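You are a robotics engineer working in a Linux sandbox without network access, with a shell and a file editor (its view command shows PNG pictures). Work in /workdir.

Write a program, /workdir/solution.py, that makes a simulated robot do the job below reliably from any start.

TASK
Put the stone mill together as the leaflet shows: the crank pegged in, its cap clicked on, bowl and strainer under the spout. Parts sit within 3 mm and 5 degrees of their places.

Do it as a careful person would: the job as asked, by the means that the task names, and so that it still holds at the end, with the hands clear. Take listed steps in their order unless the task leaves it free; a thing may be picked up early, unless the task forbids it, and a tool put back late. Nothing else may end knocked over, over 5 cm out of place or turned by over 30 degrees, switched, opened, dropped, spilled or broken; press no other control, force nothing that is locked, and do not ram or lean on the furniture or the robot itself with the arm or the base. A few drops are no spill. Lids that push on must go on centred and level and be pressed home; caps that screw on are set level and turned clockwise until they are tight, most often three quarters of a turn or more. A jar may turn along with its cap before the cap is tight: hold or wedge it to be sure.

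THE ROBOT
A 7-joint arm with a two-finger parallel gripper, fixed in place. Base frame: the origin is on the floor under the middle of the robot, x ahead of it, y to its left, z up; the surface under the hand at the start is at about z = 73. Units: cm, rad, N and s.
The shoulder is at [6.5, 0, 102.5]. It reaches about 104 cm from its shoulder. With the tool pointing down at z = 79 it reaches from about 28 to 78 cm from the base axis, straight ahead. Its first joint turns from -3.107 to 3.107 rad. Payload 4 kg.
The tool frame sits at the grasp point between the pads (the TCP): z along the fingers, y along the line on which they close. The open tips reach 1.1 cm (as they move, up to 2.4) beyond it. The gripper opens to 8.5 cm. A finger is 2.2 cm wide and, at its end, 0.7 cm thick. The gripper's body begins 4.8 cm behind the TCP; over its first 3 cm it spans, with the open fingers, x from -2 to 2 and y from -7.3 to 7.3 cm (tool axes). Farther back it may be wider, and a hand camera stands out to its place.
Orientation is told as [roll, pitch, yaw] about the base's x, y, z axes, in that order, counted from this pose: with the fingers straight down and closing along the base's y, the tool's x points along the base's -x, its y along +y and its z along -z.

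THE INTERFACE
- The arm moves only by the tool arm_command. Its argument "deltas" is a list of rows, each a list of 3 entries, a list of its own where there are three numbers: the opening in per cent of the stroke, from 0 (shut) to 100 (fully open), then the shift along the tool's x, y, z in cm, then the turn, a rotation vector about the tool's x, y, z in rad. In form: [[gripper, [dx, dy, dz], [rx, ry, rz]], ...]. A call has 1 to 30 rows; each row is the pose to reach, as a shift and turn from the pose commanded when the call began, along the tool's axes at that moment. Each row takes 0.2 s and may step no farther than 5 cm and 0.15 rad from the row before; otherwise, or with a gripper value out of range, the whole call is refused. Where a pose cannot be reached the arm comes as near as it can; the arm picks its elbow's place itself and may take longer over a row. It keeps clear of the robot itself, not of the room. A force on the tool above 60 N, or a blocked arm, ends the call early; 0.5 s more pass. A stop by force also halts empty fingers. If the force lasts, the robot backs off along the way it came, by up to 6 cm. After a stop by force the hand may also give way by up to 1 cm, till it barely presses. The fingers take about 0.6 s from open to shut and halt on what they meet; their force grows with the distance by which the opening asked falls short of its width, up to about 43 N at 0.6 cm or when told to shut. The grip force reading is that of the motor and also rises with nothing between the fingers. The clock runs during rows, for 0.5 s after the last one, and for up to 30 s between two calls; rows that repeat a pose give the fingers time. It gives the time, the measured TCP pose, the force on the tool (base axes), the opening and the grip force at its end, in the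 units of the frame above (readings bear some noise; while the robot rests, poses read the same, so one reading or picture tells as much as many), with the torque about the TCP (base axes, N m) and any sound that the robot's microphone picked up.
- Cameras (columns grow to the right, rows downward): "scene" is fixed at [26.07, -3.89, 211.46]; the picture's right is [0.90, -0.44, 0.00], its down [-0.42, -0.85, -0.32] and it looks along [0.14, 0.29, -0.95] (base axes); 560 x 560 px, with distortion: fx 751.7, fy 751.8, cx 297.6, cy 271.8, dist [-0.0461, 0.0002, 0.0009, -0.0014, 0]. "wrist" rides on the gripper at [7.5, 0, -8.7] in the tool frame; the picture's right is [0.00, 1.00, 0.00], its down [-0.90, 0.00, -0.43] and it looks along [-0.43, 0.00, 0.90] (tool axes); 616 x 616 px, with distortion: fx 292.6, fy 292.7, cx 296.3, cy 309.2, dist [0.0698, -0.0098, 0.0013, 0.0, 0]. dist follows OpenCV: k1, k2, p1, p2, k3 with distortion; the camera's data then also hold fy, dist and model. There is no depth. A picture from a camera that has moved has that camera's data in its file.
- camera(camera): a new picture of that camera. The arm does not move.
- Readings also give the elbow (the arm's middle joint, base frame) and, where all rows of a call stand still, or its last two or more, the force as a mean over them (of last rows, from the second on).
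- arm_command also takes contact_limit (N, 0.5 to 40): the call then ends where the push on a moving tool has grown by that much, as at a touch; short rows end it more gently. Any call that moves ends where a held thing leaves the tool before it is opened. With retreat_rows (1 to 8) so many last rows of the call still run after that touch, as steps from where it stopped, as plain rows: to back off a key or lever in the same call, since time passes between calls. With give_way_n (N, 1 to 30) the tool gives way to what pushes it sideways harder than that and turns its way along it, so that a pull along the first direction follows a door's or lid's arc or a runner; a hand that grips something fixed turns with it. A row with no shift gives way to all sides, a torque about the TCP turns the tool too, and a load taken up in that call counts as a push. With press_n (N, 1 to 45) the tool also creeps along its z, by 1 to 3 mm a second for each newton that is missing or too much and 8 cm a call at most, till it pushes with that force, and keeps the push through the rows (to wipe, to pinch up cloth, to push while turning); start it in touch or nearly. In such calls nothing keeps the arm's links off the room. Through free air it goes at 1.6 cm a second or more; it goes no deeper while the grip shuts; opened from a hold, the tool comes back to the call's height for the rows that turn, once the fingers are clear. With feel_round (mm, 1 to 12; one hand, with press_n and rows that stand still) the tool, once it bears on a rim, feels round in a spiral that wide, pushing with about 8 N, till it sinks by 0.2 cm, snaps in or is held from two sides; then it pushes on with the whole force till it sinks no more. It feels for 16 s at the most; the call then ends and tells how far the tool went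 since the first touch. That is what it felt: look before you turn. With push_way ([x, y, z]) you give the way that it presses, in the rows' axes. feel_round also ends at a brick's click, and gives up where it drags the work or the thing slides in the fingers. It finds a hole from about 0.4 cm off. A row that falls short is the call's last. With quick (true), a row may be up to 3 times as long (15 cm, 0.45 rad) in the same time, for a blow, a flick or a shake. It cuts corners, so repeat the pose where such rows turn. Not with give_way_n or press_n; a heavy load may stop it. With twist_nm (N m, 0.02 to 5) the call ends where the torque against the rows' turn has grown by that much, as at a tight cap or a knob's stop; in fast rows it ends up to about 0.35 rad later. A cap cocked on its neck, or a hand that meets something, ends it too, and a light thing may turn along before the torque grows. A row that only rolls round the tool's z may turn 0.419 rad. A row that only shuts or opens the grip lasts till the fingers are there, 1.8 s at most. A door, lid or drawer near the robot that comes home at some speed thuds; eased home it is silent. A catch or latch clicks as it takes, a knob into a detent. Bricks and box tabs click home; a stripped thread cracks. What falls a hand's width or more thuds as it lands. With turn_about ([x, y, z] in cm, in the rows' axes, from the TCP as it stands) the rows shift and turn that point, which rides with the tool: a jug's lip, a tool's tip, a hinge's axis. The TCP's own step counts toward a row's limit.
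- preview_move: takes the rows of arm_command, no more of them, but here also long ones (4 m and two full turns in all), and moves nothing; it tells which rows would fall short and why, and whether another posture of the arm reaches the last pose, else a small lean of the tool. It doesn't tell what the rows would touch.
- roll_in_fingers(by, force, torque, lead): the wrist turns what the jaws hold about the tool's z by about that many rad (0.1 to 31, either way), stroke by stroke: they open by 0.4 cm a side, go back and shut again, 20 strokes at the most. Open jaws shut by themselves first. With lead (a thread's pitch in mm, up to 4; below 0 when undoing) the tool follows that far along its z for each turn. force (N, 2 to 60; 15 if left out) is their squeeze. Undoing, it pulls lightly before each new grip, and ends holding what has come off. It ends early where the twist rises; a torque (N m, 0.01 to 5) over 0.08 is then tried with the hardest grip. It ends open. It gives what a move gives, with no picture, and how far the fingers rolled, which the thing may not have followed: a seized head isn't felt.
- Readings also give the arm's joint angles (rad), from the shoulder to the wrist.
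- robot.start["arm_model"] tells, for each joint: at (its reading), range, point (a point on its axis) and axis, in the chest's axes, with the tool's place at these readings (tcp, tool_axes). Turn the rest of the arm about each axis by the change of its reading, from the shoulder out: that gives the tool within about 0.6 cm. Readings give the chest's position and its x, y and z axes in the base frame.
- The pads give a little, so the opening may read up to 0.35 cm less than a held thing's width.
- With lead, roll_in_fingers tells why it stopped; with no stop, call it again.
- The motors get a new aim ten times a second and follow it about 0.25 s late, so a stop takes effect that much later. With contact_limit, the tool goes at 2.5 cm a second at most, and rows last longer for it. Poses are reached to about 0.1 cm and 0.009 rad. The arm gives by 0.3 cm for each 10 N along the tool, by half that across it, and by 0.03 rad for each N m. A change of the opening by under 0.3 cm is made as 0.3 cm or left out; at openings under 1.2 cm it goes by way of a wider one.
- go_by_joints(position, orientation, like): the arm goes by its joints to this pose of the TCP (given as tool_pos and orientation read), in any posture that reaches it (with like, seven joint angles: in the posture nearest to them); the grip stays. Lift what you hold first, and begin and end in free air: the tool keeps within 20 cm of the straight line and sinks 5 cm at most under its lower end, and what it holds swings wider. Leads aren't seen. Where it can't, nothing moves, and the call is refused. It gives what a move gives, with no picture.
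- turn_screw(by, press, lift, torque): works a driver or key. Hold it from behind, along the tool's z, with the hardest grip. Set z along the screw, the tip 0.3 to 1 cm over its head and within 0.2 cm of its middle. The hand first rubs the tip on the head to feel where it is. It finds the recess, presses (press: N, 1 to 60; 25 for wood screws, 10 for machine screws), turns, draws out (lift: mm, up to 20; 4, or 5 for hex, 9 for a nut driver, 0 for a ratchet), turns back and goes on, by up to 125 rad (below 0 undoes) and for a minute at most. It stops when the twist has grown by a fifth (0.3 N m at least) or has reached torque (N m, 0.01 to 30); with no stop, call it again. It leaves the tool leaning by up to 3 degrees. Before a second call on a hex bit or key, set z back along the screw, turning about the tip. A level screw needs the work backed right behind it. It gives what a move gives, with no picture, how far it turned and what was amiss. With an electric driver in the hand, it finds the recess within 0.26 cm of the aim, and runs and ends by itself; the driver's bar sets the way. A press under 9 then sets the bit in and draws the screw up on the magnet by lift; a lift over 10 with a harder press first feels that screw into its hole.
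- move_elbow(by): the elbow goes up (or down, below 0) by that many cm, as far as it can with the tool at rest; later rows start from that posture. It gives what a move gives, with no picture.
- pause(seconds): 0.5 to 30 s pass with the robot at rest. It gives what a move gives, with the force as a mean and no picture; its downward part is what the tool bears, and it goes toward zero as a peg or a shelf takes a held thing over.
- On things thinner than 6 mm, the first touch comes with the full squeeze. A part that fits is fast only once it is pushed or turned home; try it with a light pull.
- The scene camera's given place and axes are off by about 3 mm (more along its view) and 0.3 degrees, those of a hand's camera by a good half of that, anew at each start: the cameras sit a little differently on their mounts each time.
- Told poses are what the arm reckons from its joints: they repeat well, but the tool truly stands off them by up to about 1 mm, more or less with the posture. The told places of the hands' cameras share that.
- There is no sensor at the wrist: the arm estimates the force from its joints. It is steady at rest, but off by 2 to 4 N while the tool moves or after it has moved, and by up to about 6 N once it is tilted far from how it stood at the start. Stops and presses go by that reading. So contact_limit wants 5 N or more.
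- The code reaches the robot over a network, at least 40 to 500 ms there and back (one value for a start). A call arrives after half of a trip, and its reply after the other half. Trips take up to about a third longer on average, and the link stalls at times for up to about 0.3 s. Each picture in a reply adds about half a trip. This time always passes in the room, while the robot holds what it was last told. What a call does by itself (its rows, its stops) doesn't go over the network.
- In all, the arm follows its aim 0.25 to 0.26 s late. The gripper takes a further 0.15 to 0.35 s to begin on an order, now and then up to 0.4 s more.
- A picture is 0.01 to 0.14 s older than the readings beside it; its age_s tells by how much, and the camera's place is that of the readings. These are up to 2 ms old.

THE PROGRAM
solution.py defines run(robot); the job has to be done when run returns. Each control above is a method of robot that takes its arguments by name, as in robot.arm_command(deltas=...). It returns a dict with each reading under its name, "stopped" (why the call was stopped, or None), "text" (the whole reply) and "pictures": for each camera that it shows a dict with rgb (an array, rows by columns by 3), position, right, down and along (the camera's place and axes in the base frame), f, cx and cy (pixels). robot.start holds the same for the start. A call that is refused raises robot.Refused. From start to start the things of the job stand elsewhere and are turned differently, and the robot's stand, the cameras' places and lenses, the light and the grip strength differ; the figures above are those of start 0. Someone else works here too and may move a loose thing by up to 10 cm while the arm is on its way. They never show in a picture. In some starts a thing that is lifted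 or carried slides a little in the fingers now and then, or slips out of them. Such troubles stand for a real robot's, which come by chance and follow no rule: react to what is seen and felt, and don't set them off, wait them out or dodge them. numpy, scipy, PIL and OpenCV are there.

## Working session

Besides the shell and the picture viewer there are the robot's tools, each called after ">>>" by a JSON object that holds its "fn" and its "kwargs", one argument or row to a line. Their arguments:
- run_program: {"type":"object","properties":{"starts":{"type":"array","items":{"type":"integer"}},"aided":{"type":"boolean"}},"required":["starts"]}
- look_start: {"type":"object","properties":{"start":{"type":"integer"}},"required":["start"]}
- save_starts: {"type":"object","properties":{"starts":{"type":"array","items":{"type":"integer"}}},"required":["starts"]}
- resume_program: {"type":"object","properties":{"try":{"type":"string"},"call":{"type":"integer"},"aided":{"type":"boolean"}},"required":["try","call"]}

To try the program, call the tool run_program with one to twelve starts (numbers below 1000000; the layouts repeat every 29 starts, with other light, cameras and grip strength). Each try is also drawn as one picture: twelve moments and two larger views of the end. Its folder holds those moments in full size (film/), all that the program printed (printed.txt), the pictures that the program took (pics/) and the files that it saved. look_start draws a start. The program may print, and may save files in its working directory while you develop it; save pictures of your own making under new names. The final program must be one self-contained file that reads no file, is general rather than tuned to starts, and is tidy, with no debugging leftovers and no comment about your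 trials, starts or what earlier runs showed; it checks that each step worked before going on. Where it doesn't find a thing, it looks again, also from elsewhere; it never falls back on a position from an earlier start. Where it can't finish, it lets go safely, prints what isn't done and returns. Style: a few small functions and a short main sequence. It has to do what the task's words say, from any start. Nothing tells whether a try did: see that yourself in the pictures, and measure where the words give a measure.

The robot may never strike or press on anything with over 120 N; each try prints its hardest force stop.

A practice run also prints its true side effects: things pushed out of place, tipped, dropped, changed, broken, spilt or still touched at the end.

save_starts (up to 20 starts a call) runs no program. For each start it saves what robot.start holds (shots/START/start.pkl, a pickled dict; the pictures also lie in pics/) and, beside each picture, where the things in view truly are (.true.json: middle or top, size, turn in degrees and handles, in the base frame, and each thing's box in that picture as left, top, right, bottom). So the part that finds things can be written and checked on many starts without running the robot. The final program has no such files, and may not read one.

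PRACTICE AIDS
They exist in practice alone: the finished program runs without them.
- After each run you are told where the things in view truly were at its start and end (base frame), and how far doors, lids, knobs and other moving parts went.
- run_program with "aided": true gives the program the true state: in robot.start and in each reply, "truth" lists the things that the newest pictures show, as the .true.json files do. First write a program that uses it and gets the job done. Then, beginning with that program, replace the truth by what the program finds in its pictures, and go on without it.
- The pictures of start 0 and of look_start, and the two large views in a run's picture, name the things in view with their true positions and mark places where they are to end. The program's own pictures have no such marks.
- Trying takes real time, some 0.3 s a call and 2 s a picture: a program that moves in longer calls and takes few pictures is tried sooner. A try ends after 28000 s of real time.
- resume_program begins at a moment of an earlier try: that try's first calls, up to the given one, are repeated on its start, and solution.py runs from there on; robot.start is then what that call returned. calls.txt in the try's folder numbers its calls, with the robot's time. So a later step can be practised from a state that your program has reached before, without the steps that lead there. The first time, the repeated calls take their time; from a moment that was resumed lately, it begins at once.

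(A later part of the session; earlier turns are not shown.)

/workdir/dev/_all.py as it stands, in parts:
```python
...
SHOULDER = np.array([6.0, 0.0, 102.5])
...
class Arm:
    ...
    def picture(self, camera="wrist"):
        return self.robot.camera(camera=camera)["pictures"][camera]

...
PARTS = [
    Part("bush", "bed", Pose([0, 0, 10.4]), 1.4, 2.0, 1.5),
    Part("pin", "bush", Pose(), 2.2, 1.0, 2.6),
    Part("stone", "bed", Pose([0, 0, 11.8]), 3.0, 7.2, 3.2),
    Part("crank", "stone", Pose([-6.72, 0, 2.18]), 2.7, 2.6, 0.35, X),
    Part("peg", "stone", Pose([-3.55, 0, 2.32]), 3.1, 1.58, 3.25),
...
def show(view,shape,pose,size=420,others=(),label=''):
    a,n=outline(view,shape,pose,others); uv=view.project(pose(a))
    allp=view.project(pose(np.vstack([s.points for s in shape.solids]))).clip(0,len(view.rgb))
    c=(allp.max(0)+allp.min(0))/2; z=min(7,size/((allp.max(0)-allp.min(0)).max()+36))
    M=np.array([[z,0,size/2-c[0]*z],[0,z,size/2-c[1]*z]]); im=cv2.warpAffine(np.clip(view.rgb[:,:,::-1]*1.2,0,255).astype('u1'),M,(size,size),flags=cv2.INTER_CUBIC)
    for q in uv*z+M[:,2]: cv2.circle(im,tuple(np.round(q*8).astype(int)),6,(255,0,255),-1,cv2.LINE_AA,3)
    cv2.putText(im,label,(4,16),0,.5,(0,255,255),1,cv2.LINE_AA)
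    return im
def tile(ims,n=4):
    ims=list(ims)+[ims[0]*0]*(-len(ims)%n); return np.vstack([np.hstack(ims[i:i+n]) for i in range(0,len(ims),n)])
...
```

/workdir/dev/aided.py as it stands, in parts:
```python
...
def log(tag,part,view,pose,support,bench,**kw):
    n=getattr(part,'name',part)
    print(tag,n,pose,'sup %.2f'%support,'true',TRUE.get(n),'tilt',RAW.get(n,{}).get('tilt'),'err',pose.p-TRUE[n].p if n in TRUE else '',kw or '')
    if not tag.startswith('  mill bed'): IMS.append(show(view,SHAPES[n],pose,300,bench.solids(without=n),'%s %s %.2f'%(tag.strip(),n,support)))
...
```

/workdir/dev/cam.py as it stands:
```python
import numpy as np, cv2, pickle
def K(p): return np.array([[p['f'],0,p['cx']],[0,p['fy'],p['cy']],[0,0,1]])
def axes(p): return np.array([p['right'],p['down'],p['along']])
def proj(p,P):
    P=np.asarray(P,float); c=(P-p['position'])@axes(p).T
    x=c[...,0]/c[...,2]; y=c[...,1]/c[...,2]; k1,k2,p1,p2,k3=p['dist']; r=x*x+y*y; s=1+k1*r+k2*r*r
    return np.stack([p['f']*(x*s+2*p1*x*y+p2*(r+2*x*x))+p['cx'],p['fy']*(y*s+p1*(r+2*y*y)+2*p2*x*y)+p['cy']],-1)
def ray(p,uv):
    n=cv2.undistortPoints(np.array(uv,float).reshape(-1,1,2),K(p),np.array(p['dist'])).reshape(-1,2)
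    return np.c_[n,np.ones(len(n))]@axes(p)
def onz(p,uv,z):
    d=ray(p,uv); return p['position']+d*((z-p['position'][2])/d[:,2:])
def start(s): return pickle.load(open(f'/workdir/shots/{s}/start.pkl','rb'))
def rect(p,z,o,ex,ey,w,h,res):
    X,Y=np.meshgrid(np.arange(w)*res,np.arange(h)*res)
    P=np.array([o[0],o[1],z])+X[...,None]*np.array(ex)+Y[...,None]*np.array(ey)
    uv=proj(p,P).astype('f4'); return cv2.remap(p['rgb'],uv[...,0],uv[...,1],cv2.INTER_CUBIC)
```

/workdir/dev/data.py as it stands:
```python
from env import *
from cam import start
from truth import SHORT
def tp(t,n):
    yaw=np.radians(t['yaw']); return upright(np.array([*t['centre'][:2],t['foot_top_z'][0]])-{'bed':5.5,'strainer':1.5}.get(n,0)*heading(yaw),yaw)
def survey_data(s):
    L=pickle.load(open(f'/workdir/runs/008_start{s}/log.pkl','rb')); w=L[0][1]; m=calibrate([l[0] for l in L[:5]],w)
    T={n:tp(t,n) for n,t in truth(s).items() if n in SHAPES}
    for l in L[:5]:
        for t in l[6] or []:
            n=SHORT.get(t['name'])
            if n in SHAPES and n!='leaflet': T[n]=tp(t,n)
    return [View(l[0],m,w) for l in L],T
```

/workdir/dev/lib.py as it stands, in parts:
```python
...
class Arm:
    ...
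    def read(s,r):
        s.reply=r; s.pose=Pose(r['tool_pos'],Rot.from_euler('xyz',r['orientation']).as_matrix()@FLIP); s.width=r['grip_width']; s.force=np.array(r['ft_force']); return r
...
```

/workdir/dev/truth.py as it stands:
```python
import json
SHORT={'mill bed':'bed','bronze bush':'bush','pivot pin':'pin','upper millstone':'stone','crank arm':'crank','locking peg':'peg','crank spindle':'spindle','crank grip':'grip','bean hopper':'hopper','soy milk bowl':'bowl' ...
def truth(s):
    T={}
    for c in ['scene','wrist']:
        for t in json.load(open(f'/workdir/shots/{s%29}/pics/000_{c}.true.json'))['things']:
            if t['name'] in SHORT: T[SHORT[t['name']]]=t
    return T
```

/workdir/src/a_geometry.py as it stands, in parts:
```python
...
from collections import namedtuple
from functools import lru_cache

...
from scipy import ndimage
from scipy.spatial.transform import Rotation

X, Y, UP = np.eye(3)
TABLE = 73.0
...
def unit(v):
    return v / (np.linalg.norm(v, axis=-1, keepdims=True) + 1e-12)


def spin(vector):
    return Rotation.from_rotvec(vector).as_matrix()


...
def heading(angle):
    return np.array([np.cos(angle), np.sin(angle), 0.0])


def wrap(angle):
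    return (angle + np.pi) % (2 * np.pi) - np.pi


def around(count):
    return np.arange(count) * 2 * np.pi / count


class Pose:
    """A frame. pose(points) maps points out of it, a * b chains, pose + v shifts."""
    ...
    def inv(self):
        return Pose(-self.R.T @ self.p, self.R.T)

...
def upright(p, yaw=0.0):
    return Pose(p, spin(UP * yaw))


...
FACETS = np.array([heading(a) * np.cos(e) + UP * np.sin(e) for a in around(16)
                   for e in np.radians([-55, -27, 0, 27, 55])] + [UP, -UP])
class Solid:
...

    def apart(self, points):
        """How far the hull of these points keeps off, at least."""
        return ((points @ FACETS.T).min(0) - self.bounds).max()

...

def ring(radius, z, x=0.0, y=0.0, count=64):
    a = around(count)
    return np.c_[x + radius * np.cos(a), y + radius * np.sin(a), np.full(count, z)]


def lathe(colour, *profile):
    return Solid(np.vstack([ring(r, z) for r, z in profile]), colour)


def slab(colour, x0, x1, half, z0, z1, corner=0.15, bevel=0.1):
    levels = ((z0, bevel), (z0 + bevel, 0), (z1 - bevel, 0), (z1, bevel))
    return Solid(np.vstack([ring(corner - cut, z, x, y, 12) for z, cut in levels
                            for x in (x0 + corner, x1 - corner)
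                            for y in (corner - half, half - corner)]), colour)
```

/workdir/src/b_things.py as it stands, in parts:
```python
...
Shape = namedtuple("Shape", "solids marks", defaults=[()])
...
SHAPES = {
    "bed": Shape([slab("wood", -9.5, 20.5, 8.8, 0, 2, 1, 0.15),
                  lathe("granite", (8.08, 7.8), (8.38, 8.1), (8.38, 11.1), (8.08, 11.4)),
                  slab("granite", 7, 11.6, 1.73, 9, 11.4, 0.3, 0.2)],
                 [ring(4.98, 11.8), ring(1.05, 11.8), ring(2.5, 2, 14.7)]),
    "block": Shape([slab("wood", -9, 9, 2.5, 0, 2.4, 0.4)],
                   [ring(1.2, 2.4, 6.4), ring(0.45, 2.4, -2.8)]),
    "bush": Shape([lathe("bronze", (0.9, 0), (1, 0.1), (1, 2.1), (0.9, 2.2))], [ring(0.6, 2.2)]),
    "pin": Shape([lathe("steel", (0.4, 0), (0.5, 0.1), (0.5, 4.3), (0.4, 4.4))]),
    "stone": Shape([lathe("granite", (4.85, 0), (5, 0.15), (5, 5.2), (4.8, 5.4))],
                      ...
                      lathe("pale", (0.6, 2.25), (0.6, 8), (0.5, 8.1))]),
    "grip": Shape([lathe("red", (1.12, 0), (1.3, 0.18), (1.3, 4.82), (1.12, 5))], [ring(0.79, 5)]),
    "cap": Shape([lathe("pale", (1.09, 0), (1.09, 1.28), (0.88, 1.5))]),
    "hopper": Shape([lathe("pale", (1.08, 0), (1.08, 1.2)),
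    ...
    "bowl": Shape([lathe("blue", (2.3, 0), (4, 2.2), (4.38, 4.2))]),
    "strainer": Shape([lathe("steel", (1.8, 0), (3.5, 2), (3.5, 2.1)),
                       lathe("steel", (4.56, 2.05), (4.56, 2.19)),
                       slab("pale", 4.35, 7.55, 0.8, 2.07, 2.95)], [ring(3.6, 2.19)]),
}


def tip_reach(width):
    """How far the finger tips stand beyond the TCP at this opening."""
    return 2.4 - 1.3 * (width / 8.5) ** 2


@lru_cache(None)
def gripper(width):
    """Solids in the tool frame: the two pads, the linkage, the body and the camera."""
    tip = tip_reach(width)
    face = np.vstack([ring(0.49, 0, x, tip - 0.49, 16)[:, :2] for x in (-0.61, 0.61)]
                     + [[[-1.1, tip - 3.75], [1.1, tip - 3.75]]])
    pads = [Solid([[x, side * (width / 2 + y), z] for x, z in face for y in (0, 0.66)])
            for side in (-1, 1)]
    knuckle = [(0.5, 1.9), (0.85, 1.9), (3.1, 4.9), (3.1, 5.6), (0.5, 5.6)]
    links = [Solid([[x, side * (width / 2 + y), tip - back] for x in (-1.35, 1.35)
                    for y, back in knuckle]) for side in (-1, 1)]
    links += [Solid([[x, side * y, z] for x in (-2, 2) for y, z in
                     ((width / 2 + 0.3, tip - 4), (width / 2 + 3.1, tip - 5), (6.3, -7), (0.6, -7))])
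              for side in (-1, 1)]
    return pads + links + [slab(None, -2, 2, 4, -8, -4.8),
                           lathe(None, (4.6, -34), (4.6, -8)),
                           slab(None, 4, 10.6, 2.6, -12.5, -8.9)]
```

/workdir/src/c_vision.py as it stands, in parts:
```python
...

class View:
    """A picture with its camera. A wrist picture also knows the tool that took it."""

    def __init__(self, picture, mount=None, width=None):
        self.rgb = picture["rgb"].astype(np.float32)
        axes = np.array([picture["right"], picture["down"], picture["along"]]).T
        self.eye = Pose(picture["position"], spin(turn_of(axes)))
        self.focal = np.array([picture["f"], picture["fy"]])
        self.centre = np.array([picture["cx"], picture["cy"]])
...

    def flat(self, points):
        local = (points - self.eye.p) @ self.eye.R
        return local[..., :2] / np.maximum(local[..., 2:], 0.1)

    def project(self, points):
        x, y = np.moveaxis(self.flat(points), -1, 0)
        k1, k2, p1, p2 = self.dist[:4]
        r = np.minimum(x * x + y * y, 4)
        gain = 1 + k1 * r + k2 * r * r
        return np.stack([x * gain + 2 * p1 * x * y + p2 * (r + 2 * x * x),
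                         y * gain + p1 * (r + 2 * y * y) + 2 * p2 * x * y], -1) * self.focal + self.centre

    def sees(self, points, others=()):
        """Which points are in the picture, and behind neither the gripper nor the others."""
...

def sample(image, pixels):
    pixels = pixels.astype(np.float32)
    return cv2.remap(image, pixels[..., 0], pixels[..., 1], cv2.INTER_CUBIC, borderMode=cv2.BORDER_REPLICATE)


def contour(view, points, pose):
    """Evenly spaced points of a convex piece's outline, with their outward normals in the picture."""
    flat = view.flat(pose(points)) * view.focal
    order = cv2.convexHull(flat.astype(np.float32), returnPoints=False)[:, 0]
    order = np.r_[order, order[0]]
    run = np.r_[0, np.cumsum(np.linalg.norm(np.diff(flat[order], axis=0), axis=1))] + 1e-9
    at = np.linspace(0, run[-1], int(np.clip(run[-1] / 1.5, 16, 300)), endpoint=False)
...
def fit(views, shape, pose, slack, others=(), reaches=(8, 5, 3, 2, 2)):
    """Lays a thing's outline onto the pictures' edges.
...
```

View /workdir/pics/a.png

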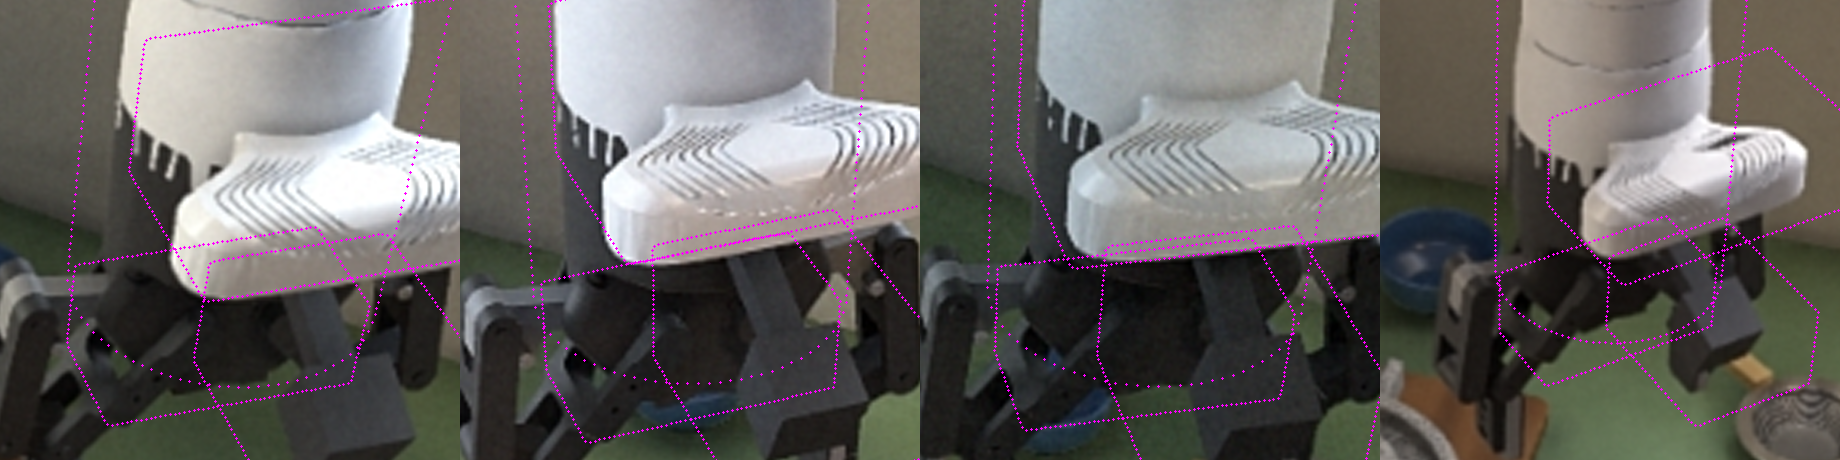

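View /workdir/pics/b.png

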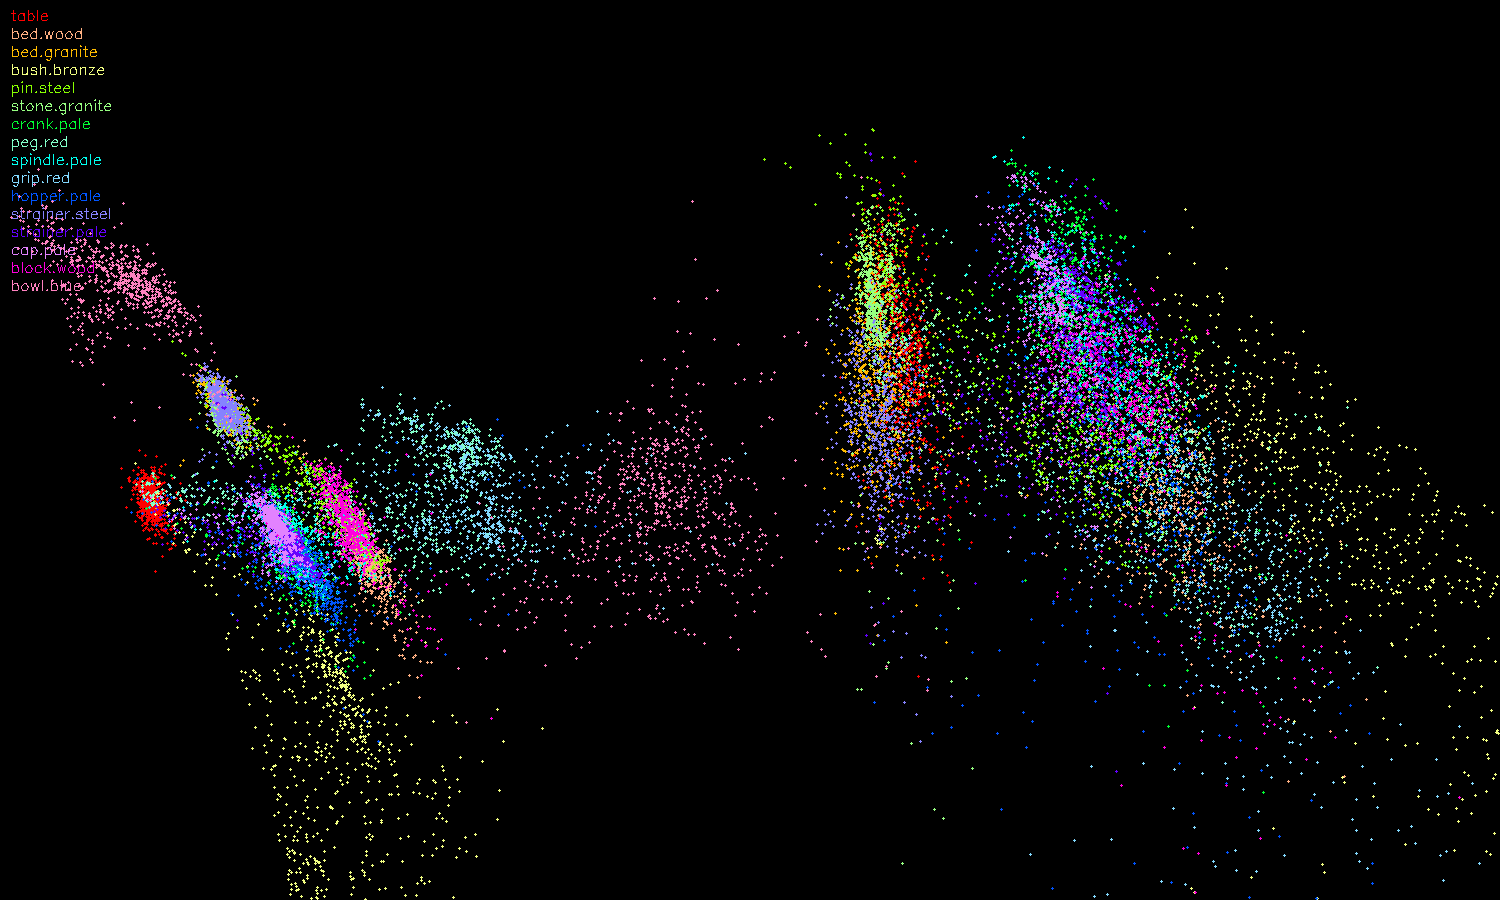

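```bash
cd /workdir/src && python3 - <<'E'
def sub(f,a,b):
    s=open(f).read(); assert a in s,(f,a); open(f,'w').write(s.replace(a,b))
s=open('a_geometry.py').read()
i=s.index('    def apart(self'); j=s.index('def ring(')
s=s[:i]+'''    def stretch(self, start, rays, margin=0.0):
        """Where each line start + t * ray enters and leaves the solid, swollen by the margin."""
        slope = rays @ FACETS.T + 1e-9
        meet = (self.bounds + margin - start @ FACETS.T) / slope
        return np.where(slope < 0, meet, -np.inf).max(-1), np.where(slope > 0, meet, np.inf).min(-1)

    def hides(self, eye, points, margin):
        """Which points lie behind the solid as seen from the eye."""
        rays = points - eye
        hidden = np.linalg.norm(np.cross(unit(rays), self.middle - eye), axis=1) < self.radius + margin
        if hidden.any():
            enter, leave = self.stretch(eye, rays[hidden], margin)
            hidden[hidden] = enter.clip(0) < leave.clip(None, 1)
        return hidden

    def filling(self, spacing):
        """A lattice of points that fills the solid."""
        axes = [np.linspace(a, b, int((b - a) / spacing) + 2) for a, b in zip(self.points.min(0), self.points.max(0))]
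        points = np.stack(np.meshgrid(*axes), -1).reshape(-1, 3)
        return points[(points @ FACETS.T - self.bounds).max(1) < 0.01]


'''+s[j:]
s=s.replace('from functools import lru_cache','from functools import cached_property, lru_cache')
open('a_geometry.py','w').write(s)
s=open('b_things.py').read()
s=s.replace('"granite"','"grey"').replace('lathe("steel", (1.8','lathe("grey", (1.8').replace('lathe("steel", (4.56','lathe("grey", (4.56')
s=s.replace('''(8.08, 11.4)),
''','''(8.08, 11.4)),
                  lathe("grey", (4.98, 11), (4.98, 11.8)),
''')
s=s.replace('''    "block":''','''    "leaflet": Shape([slab("grey", -14, 14, 21, 0, 0.3)]),
    "block":''')
s=s.replace('(0.88, 1.5))]),','(0.88, 1.5))], [ring(0.65, 0)]),')
s=s.replace('(1, 2.1), (0.9, 2.2))], [ring(0.6, 2.2)]),','(1, 2.1), (0.9, 2.2))],\n                  [ring(0.6, 0), ring(0.6, 2.2)]),')
s=s.replace('(1.12, 5))], [ring(0.79, 5)]),','(1.12, 5))],\n                  [ring(0.79, 0), ring(0.79, 5)]),')
s=s.replace('''ring(3.6, 2.19)]),
}
''','''ring(3.6, 2.19)]),
}
SHAPES["other leaflet"] = SHAPES["leaflet"]
ROUND = ("bush", "pin", "peg", "spindle", "grip", "cap", "hopper", "bowl")

# The ways a thing can rest on a flat top, as turns in degrees about its x and y.
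RESTS = {"leaflet": [(0, -59)], "other leaflet": [(0, -59)], "crank": [(0, 0), (90, 0)],
         "bush": [(0, 0), (0, 90)], "pin": [(0, 0), (0, 90)], "grip": [(0, 0), (0, 90)],
         "peg": [(0, 0), (0, 82), (0, 180)], "spindle": [(0, 0), (0, 94)],
         "cap": [(0, 0), (0, 90), (0, 180)], "hopper": [(0, 0), (0, 25), (0, 66), (0, 180)],
         "bowl": [(0, 0), (0, 180)], "strainer": [(0, 0), (0, 20), (0, 173)]}


def corners(name):
    return np.vstack([solid.points for solid in SHAPES[name].solids])


def middle(name):
    return (corners(name).max(0) + corners(name).min(0)) / 2


@lru_cache(None)
def resting_poses(name, yaws):
    """The thing in each way and direction that it can rest, with its middle over the origin."""
    poses = []
    for rest in RESTS.get(name, [(0, 0)]):
        pose = Pose(R=spin(np.radians([*rest, 0])))
        pose += -np.r_[pose(middle(name))[:2], pose(corners(name))[:, 2].min()]
        count = 1 if name in ROUND and rest[1] % 180 == 0 else yaws
        poses.append([upright([0, 0, 0], yaw) * pose for yaw in around(count)])
    return poses
''')
s=s.replace('''slab(None, 4, 10.6, 2.6, -12.5, -8.9)]''','''slab(None, 4, 10.2, 2, -14, -8.3), slab(None, 4, 8.2, 4.8, -18, -14.5)]''').replace('(4.6, -34), (4.6, -8)','(4.4, -36), (4.4, -8.5)')
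open('b_things.py','w').write(s)
sub('c_vision.py','''class View:''','''# Each material's stretch, and its width, in the plane of log(R/G) and log(B/G) counted from the table's green.
COLOURS = {"table": ((0, -0.04), (0, 0.04), 0.045), "grey": ((0.15, 0.27), (0.22, 0.18), 0.04),
           "blue": ((0.03, 0.42), (-0.25, 0.65), 0.09), "pale": ((0.28, -0.03), (0.45, -0.27), 0.045),
           "wood": ((0.44, 0.03), (0.62, -0.28), 0.04), "bronze": ((0.42, -0.42), (0.5, -1.1), 0.1),
           "red": ((0.62, 0.16), (0.95, -0.05), 0.1)}


class View:''')
sub('c_vision.py','''    def flat(self''','''    @cached_property
    def chances(self):
        """For each material, a picture of the chance that a pixel shows it."""
        light = np.log(cv2.GaussianBlur(self.rgb, (0, 0), 0.7) + 6)
        tint = light[..., ::2] - light[..., 1:2]
        green = (tint[..., 0] < -0.02) & (tint[..., 1] < -0.12) & (light[..., 1] > 3.5)
        tint -= np.median(tint[green], 0) if green.mean() > 0.01 else (-0.13, -0.28)
        likely = {}
        for name, (start, end, width) in COLOURS.items():
            off, along = tint - np.float32(start), np.float32(end) - np.float32(start)
            off -= (off @ along / (along @ along)).clip(0, 1)[..., None] * along
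            likely[name] = (1 + (off ** 2).sum(2) / (6 * width ** 2)) ** -4
        total = sum(likely.values()) + 0.01
        chances = {name: value / total for name, value in likely.items()}
        chances["steel"] = chances["grey"]
        return chances

    def flat(self''')
sub('c_vision.py','''def sample(image, pixels):
    pixels = pixels.astype(np.float32)
    return cv2.remap(image, pixels[..., 0], pixels[..., 1], cv2.INTER_CUBIC, borderMode=cv2.BORDER_REPLICATE)
''','''def sample(image, pixels):
    pixels = pixels.astype(np.float32)
    return cv2.remap(image, pixels[..., 0], pixels[..., 1], cv2.INTER_CUBIC, borderMode=cv2.BORDER_REPLICATE)


def lookup(image, pixels):
    """The image at these pixels, and whether they lie in it."""
    index = np.rint(pixels).astype(int)
    kept = index.clip(0, len(image) - 1)
    return image[kept[..., 1], kept[..., 0]], (kept == index).all(-1)
''')
E
cat > e_bench.py <<'E'
# ---------------------------------------------------------------- what stands where

CELL, CORNER, CELLS = 0.25, np.array([-50.0, -80.0]), 720
MARGINS = (0.25, 0.75, 2.0)
LEDGE = 6.5


class Relief:
    """A height map of things, and copies in which they are widened by each of the MARGINS."""

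    def __init__(self, solids):
        self.heights = np.full((CELLS, CELLS), TABLE, np.float32)
        for solid, pose in solids:
            cells = ((pose(solid.points)[:, :2] - CORNER) / CELL).astype(int).clip(0, CELLS - 1)
            (i0, j0), (i1, j1) = cells.min(0), cells.max(0) + 1
            feet = np.dstack([*((np.mgrid[i0:i1, j0:j1] + 0.5) * CELL + CORNER[:, None, None]),
                              np.zeros((i1 - i0, j1 - j0))])
            enter, leave = solid.stretch(pose.inv()(feet), pose.R[2])
            patch = self.heights[i0:i1, j0:j1]
            np.maximum(patch, np.where(enter < leave, leave, TABLE), out=patch)
        self.widened = [cv2.dilate(self.heights, cv2.getStructuringElement(
            cv2.MORPH_ELLIPSE, (int(2 * margin / CELL) + 1,) * 2)) for margin in MARGINS]

    def at(self, points, margin=None):
        heights = self.heights if margin is None else self.widened[MARGINS.index(margin)]
        cells = ((points[..., :2] - CORNER) / CELL).astype(int).clip(0, CELLS - 1)
        return heights[cells[..., 0], cells[..., 1]]

    def sunk(self, points, margin):
        """How deep the deepest of these points is in the widened things."""
        return (self.at(points, margin) - points[..., 2]).max(-1)


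class Bench:
    """The table and the poses of the things, as last seen."""

    def __init__(self):
        self.poses, self.mounted = {}, []
        self.table, self.half_length = Pose(), np.inf

    def solids(self, without=None):
        return [(solid, pose) for name, pose in self.poses.items() if name != without
                for solid in SHAPES[name].solids]

    def inboard(self, points):
        """How far points are from the table's ends, where walls and ledges may be."""
        return self.half_length - abs(self.table.inv()(points)[..., 1])

    def place_of(self, part):
        place = self.poses[part.parent] * part.place
        return upright(place.p, self.poses["bed"].yaw) if part.name == "strainer" else place

    def move(self, name, pose):
        """Notes a thing's new pose; what is mounted on it goes along."""
        change, moved = pose * self.poses[name].inv(), [name]
        for part in PARTS:
            if part.parent in moved and part.name in self.mounted:
                moved.append(part.name)
        for other in moved:
            self.poses[other] = change * self.poses[other]


def table_grid(spacing, centre=SHOULDER, radius=105):
    steps = np.arange(-radius, radius, spacing)
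    offsets = np.stack(np.meshgrid(steps, steps), -1).reshape(-1, 2)
    offsets = offsets[np.linalg.norm(offsets, axis=1) < radius]
    return np.c_[centre[:2] + offsets, np.full(len(offsets), TABLE)]


def find_table(views):
    """A frame in the middle of the table's front edge, x pointing across it, and half the length seen."""
    grid, green = table_grid(0.7), False
    for view in views:
        chance, shown = lookup(cv2.erode(view.chances["table"], np.ones((5, 5))), view.project(grid))
        green = green | (shown & (chance > 0.7))
    points = grid[green]
    points = points[KDTree(points).query_ball_point(points, 3, return_length=True) > 20]
    yaw = max(around(720), key=lambda a: ((points - SHOULDER) @ heading(a)).min())
    local = upright([0, 0, 0], -yaw)(points)
    low, high = local.min(0), local.max(0)
    return upright([0, 0, 0], yaw) * Pose([low[0], (low[1] + high[1]) / 2, TABLE]), (high[1] - low[1]) / 2


# ---------------------------------------------------------------- finding things

FOUND, CERTAIN = 0.25, 0.6


@lru_cache(None)
def insides(solid):
    """A few points spread through a solid, clear of its surface."""
    points = solid.filling(solid.radius / 5)
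    points = points[np.random.default_rng(0).permutation(len(points))[:24]]
    return solid.middle + 0.75 * (points - solid.middle)


def outsides(shape, solid, pose):
    """Points just beside a solid in this pose, where its colour should not show."""
    points, ways = pose(solid.points), np.array([heading(a) for a in around(12)]) @ spin(UP * pose.yaw).T
    reach = points @ ways.T
    rim = np.array([points[r > r.max() - 0.1].mean(0) for r in reach.T]) + ways * (0.5 + 0.06 * solid.radius)
    rim, back = np.vstack([rim, (rim + np.roll(rim, 1, 0)) / 2]), pose.inv()
    for own in shape.solids:
        if own is not solid and own.colour == solid.colour:
            rim = rim[~own.hides(back(UP * 500), back(rim - UP * 20), 0.3)]
    return rim


def unclaimed(view, colour, others):
    """Where the view shows this material outside of the things already known."""
    chance = view.chances[colour].copy()
    for solid, pose in others:
        if solid.colour == colour:
            pixels = view.project(pose(solid.points)).astype(np.int32)
            cv2.fillConvexPoly(chance, cv2.convexHull(pixels), 0)
    return chance


def share(view, chance, points):
    """The mean chance over each row of points; nothing if too few of them are in the picture."""
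    values, shown = lookup(chance, view.project(points))
    return (values * shown).sum(-1) / np.maximum(shown.sum(-1), 0.6 * shown.shape[-1] + 1e-9)


def guesses(views, name, rests, spots, others):
    """Poses in which a thing's colours agree best with the pictures, each with the views that show it best."""
    shape = SHAPES[name]
    maps = [{s.colour: unclaimed(view, s.colour, others) for s in shape.solids} for view in views]

    def scores(pose, spots, contrast):
        total = np.zeros((len(views), len(spots)))
        for solid in shape.solids:
            inner = spots[:, None] + pose(insides(solid)[:24 if contrast else 4])
            outer = spots[:, None] + outsides(shape, solid, pose)[:24 if contrast else 0]
            for row, view, chance in zip(total, views, maps):
                row += share(view, chance[solid.colour], inner) - share(view, chance[solid.colour], outer)
        return total / len(shape.solids)

    def agreed(total):
        return np.sort(total, 0)[-2:].mean(0)

    found = []
    for pose in rests:
        likely = spots[np.argsort(-agreed(scores(pose, spots, False)))[:500]]
        total = scores(pose, likely, True)
        found += [(agreed(total[:, k]), pose + likely[k], [views[v] for v in np.argsort(-total[:, k])[:3]])
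                  for k in np.argsort(-agreed(total))[:60]]
    kept = []
    for score, pose, best_views in sorted(found, key=lambda f: -f[0]):
        if score > 0.1 and len(kept) < 4 and all(apart(name, pose, other) > 1.5 for other, _ in kept):
            kept.append((pose, best_views))
    return kept


def apart(name, a, b):
    """How far two poses of a thing differ at its ends."""
    ends = corners(name) * (UP if name in ROUND else 1)
    return np.linalg.norm(a(ends) - b(ends), axis=1).max()


def colour_match(views, name, pose, others):
    """The share of a thing's visible inside that has its colour."""
    shape, values = SHAPES[name], []
    for view in views:
        for solid in shape.solids:
            points = pose(insides(solid))
            hiding = others + [(own, pose) for own in shape.solids if own.colour != solid.colour]
            seen = view.sees(points, hiding) & (points[:, 2] > TABLE - 0.5)
            values += list(lookup(view.chances[solid.colour], view.project(points[seen]))[0])
    return np.mean(values) if values else 0.0


def loose_slack(name, pose, shift, lift, tilt, yaw):
    """Slack for a thing that rests somewhere: it may be off, tilted or turned about its middle."""
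    arm = pose.p - pose(middle(name))
    return ([np.r_[move, 0, 0, 0] for move in (shift * X, shift * Y, lift * UP)]
            + [np.r_[np.cross(turn, arm), turn] for turn in (tilt * X, tilt * Y, yaw * UP)])


def judge(views, name, pose, others, slack, reaches=(8, 5, 3, 2, 2)):
    """Fits a thing near this pose. Returns the pose and how well edges and colour agree, from 0 to 1."""
    pose, support = fit(views, SHAPES[name], pose, slack, others, reaches)
    colour = 1.0 if name == "pin" else min(1.0, 0.1 + 1.5 * colour_match(views, name, pose, others))
    return pose, support * colour


def detect(bench, views, name, near=SHOULDER, radius=105):
    """The pose of a thing in these views, or None."""
    others, size = bench.solids(without=name), np.ptp(corners(name), axis=0)
    spots = table_grid(np.clip(np.sort(size)[1] / 6, 0.3, 2), near, radius)
    spots = spots[(bench.inboard(spots) > 0) & (bench.table.inv()(spots)[:, 0] > 0)]
    spots[:, 2] = Relief(others).at(spots)
    spots = spots[spots[:, 2] < TABLE + (19 if size.max() < 9 else 0.1)]
    best = (FOUND, None)
    for rests in resting_poses(name, 36 if size.max() > 12.5 else 16):
        for pose, shown in guesses(views, name, rests, spots, others):
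            slack = loose_slack(name, pose, 0.3 + size.max() / 30, 0.15, 0.1 / size.max(), 0.15)
            pose, score = judge(shown, name, pose, others, slack, (6, 4, 2, 2))
            best = max(best, (score, pose), key=lambda b: b[0])
            if score > CERTAIN:
                break
    return best


E
sed -i 's/^from scipy.spatial.transform/from scipy.spatial import KDTree\nfrom scipy.spatial.transform/' a_geometry.py
cd /workdir && cat > dev/t8.py <<'E'
from data import *
ims=[]
for s in map(int,sys.argv[1:]):
    V,T=survey_data(s); V=V[:5]+[View(start(s)['pictures']['scene'])]; b=Bench(); t0=time.time()
    b.table,b.half_length=find_table(V[:3]); print(s,'table',b.table,'%.1f'%b.half_length,'base inboard',b.inboard(SHOULDER).round(1),'%.1fs'%(time.time()-t0))
    for n in ['bed','leaflet','other leaflet','block','stone','bowl','strainer','hopper','crank','grip','bush','cap','peg','spindle','pin']:
        t0=time.time(); sc,p=detect(b,V,n)
        if p is not None: b.poses[n]=p; ims.append(show(V[1],SHAPES[n],p,200,b.solids(n),n))
        print('  %-9s %.2f %.1fs'%(n,sc,time.time()-t0),p,(p.p-T[n].p,round(np.degrees(wrap(p.yaw-T[n].yaw)))*(n not in ROUND)) if n in T and p else '')
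cv2.imwrite('pics/a.png',tile(ims,8))
E
python3 dev/t8.py 29 34
```

```text
Traceback (most recent call last):
  File "/workdir/dev/t8.py", line 4, in <module>
    V,T=survey_data(s); V=V[:5]+[View(start(s)['pictures']['scene'])]; b=Bench(); t0=time.time()
                                      ~~~~~^^^
  File "/workdir/dev/cam.py", line 13, in start
    def start(s): return pickle.load(open(f'/workdir/shots/{s}/start.pkl','rb'))
                                     ~~~~^^^^^^^^^^^^^^^^^^^^^^^^^^^^^^^^^^^^^^
FileNotFoundError: [Errno 2] No such file or directory: '/workdir/shots/29/start.pkl'
```

```bash
cd /workdir && sed -i 's#shots/{s}/start.pkl#shots/{s%29}/start.pkl#' dev/cam.py && python3 dev/t8.py 29 34
```

```text
29 table (19.52 27.05 73.00 yaw 45.5 tilt 0.0) 59.7 base inboard 50.4 0.5s
  bed       0.47 5.3s (45.59 44.87 73.09 yaw -51.1 tilt 0.1) (array([0.1 , 0.62, 0.09]), -2)
  leaflet   0.25 1.3s None 
  other leaflet 0.25 1.3s None 
  block     0.82 2.4s (25.03 42.71 72.98 yaw -41.4 tilt 0.0) (array([ 0.03, -0.09, -0.02]), 1)
  stone     0.27 0.9s (53.28 11.51 72.99 yaw 121.6 tilt 0.1) (array([ 14.88, -52.09,  -0.01]), -53)
  bowl      0.69 0.4s (69.19 14.63 72.94 yaw -0.4 tilt 0.2) (array([-0.01, -0.07, -0.06]), 0)
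  strainer  0.36 6.2s (89.48 40.68 73.02 yaw -135.1 tilt 0.0) (array([36.31, 29.48,  0.02]), 13)
  hopper    0.84 5.4s (10.34 42.93 73.00 yaw -0.2 tilt 0.1) (array([-0.06, -0.17,  0.  ]), 0)
  crank     0.95 12.1s (23.54 26.54 73.02 yaw 156.6 tilt 0.1) (array([ 0.04, -0.16,  0.02]), 1)
  grip      0.74 3.9s (38.66 19.62 73.07 yaw -0.0 tilt 0.1) (array([-0.04,  0.02,  0.07]), 0)
  bush      0.93 6.0s (42.59 16.04 72.98 yaw 0.0 tilt 0.1) (array([-0.01, -0.06, -0.02]), 0)
  cap       0.80 5.1s (47.16 23.17 72.96 yaw -0.0 tilt 0.0) (array([-0.04, -0.03, -0.04]), 0)
  peg       0.45 14.1s (4.70 50.76 72.99 yaw 0.0 tilt 0.1) (array([-13.2 ,  16.46,  -0.01]), 0)
  spindle   0.56 15.9s (26.25 42.00 75.37 yaw 0.1 tilt 0.0) (array([0.15, 0.1 , 1.77]), 0)
  pin       0.68 6.9s (32.66 79.81 73.48 yaw 126.2 tilt 90.1) (array([12.86, 32.41,  0.08]), 0)
34 table (25.51 21.12 73.00 yaw 44.5 tilt 0.0) 61.0 base inboard 59.6 0.6s
  bed       0.35 5.4s (63.17 34.58 73.02 yaw -137.2 tilt 0.1) (array([-1.26, -1.27,  0.02]), 0)
  leaflet   0.26 1.3s (69.47 56.99 84.94 yaw 0.6 tilt 59.0) 
  other leaflet 0.25 1.3s None 
  block     0.98 2.5s (30.55 33.36 73.04 yaw -43.7 tilt 0.1) (array([0.05, 0.16, 0.04]), 0)
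  stone     0.27 0.9s (52.98 2.79 72.99 yaw 49.4 tilt 0.0) (array([ 13.28, -45.51,  -0.01]), 134)
  bowl      0.92 0.4s (73.73 18.51 73.00 yaw 0.1 tilt 0.1) (array([ 0.03,  0.01, -0.  ]), 0)
  strainer  0.41 6.4s (40.63 46.48 73.02 yaw 157.0 tilt 0.0) (array([-12.22,  43.09,   0.02]), 172)
  hopper    0.74 5.3s (22.72 29.05 73.47 yaw -64.6 tilt 25.0) (array([-0.68,  1.65,  0.47]), 0)
  crank     0.91 12.8s (41.82 20.01 73.05 yaw -108.0 tilt 0.1) (array([0.12, 0.11, 0.05]), 0)
  grip      0.84 4.3s (46.74 38.12 73.02 yaw 0.5 tilt 0.2) (array([0.14, 0.12, 0.02]), 0)
  bush      0.83 6.6s (31.96 40.35 73.01 yaw 0.0 tilt 0.3) (array([0.16, 0.15, 0.01]), 0)
  cap       0.97 5.8s (67.99 12.29 72.97 yaw 0.1 tilt 0.2) (array([ 0.19, -0.01, -0.03]), 0)
  peg       0.52 16.8s (15.63 44.04 77.30 yaw -179.9 tilt 179.8) (array([-16.07, -12.06,   4.3 ]), 0)
  spindle   0.46 18.0s (31.62 32.41 75.43 yaw 0.1 tilt 0.1) (array([0.12, 0.11, 1.83]), 0)
  pin       0.36 7.8s (85.94 49.71 73.01 yaw 0.0 tilt 0.1) (array([60.54, 11.61, -0.39]), 0)
```

```bash
cd /workdir && ls -la . src dev runs
```

```text
.:
total 76
drwxr-xr-x  9 agent agent  4096 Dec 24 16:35 .
drwxr-xr-x 22 root  root   4096 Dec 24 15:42 ..
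drwxr-xr-x  2 agent agent  4096 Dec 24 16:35 __pycache__
drwxr-xr-x  2 agent agent  4096 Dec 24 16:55 dev
drwxr-xr-x  2 agent agent  4096 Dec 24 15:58 pics
drwxr-xr-x 21 agent agent  4096 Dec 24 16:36 runs
drwxr-xr-x 31 agent agent  4096 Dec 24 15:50 shots
-rw-r--r--  1 agent agent 33509 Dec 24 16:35 solution.py
drwxr-xr-x  2 agent agent  4096 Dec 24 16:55 src
drwxr-xr-x  3 agent agent  4096 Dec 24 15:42 start0

dev:
total 2764
drwxr-xr-x 2 agent agent    4096 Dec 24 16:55 .
drwxr-xr-x 9 agent agent    4096 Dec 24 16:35 ..
-rw-r--r-- 1 agent agent   42573 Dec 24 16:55 _all.py
-rw-r--r-- 1 agent agent    2732 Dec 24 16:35 aided.py
-rw-r--r-- 1 agent agent    1396 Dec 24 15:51 base0.py
-rwxr-xr-x 1 agent agent     118 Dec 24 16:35 build.sh
-rw-r--r-- 1 agent agent    1044 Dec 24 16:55 cam.py
-rw-r--r-- 1 agent agent 2665457 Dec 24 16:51 colours.pkl
-rw-r--r-- 1 agent agent     605 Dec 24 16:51 data.py
-rw-r--r-- 1 agent agent    5119 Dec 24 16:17 dims.py
-rw-r--r-- 1 agent agent    1295 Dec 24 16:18 dims2.py
-rw-r--r-- 1 agent agent     950 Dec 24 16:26 draw.py
-rw-r--r-- 1 agent agent     395 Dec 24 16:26 env.py
-rw-r--r-- 1 agent agent    9932 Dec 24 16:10 lib.py
-rw-r--r-- 1 agent agent     611 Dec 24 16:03 mont.py
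-rw-r--r-- 1 agent agent    1358 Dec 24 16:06 ov.py
-rw-r--r-- 1 agent agent     705 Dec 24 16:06 ov2.py
-rwxr-xr-x 1 agent agent     211 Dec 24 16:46 pr.sh
-rw-r--r-- 1 agent agent     559 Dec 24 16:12 t1.py
-rw-r--r-- 1 agent agent    1907 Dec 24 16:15 t2.py
-rw-r--r-- 1 agent agent    1863 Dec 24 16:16 t3.py
-rw-r--r-- 1 agent agent     944 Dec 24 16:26 t4.py
-rw-r--r-- 1 agent agent     895 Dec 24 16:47 t5.py
-rw-r--r-- 1 agent agent     665 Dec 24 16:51 t6.py
-rw-r--r-- 1 agent agent    1749 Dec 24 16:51 t7.py
-rw-r--r-- 1 agent agent     783 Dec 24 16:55 t8.py
-rw-r--r-- 1 agent agent     539 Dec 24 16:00 truth.py
-rw-r--r-- 1 agent agent    1191 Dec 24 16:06 vis0.py

runs:
total 84
drwxr-xr-x 21 agent agent 4096 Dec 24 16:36 .
drwxr-xr-x  9 agent agent 4096 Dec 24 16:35 ..
drwxr-xr-x  4 agent agent 4096 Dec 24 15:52 003_start14
drwxr-xr-x  4 agent agent 4096 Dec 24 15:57 004_start14
drwxr-xr-x  4 agent agent 4096 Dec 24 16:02 005_start16
drwxr-xr-x  4 agent agent 4096 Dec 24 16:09 006_start16
drwxr-xr-x  4 agent agent 4096 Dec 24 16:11 007_start16
drwxr-xr-x  4 agent agent 4096 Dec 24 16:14 008_start29
drwxr-xr-x  4 agent agent 4096 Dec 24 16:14 008_start30
drwxr-xr-x  4 agent agent 4096 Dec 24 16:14 008_start31
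drwxr-xr-x  4 agent agent 4096 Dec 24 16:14 008_start32
drwxr-xr-x  4 agent agent 4096 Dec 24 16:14 008_start33
drwxr-xr-x  4 agent agent 4096 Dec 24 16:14 008_start34
drwxr-xr-x  4 agent agent 4096 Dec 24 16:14 008_start35
drwxr-xr-x  4 agent agent 4096 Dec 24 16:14 008_start36
drwxr-xr-x  4 agent agent 4096 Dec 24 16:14 008_start37
drwxr-xr-x  4 agent agent 4096 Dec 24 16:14 008_start38
drwxr-xr-x  4 agent agent 4096 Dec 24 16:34 009_start14
drwxr-xr-x  4 agent agent 4096 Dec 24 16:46 010_start13
drwxr-xr-x  4 agent agent 4096 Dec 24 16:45 010_start16
drwxr-xr-x  4 agent agent 4096 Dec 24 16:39 010_start8

src:
total 72
drwxr-xr-x 2 agent agent 4096 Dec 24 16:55 .
drwxr-xr-x 9 agent agent 4096 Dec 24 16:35 ..
-rw-r--r-- 1 agent agent 4354 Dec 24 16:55 a_geometry.py
-rw-r--r-- 1 agent agent 4863 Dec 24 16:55 b_things.py
-rw-r--r-- 1 agent agent 8311 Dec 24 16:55 c_vision.py
-rw-r--r-- 1 agent agent 5317 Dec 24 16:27 d_arm.py
-rw-r--r-- 1 agent agent 9329 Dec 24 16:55 e_bench.py
-rw-r--r-- 1 agent agent 4108 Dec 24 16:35 f_plan.py
-rw-r--r-- 1 agent agent 5341 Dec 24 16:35 g_steps.py
```

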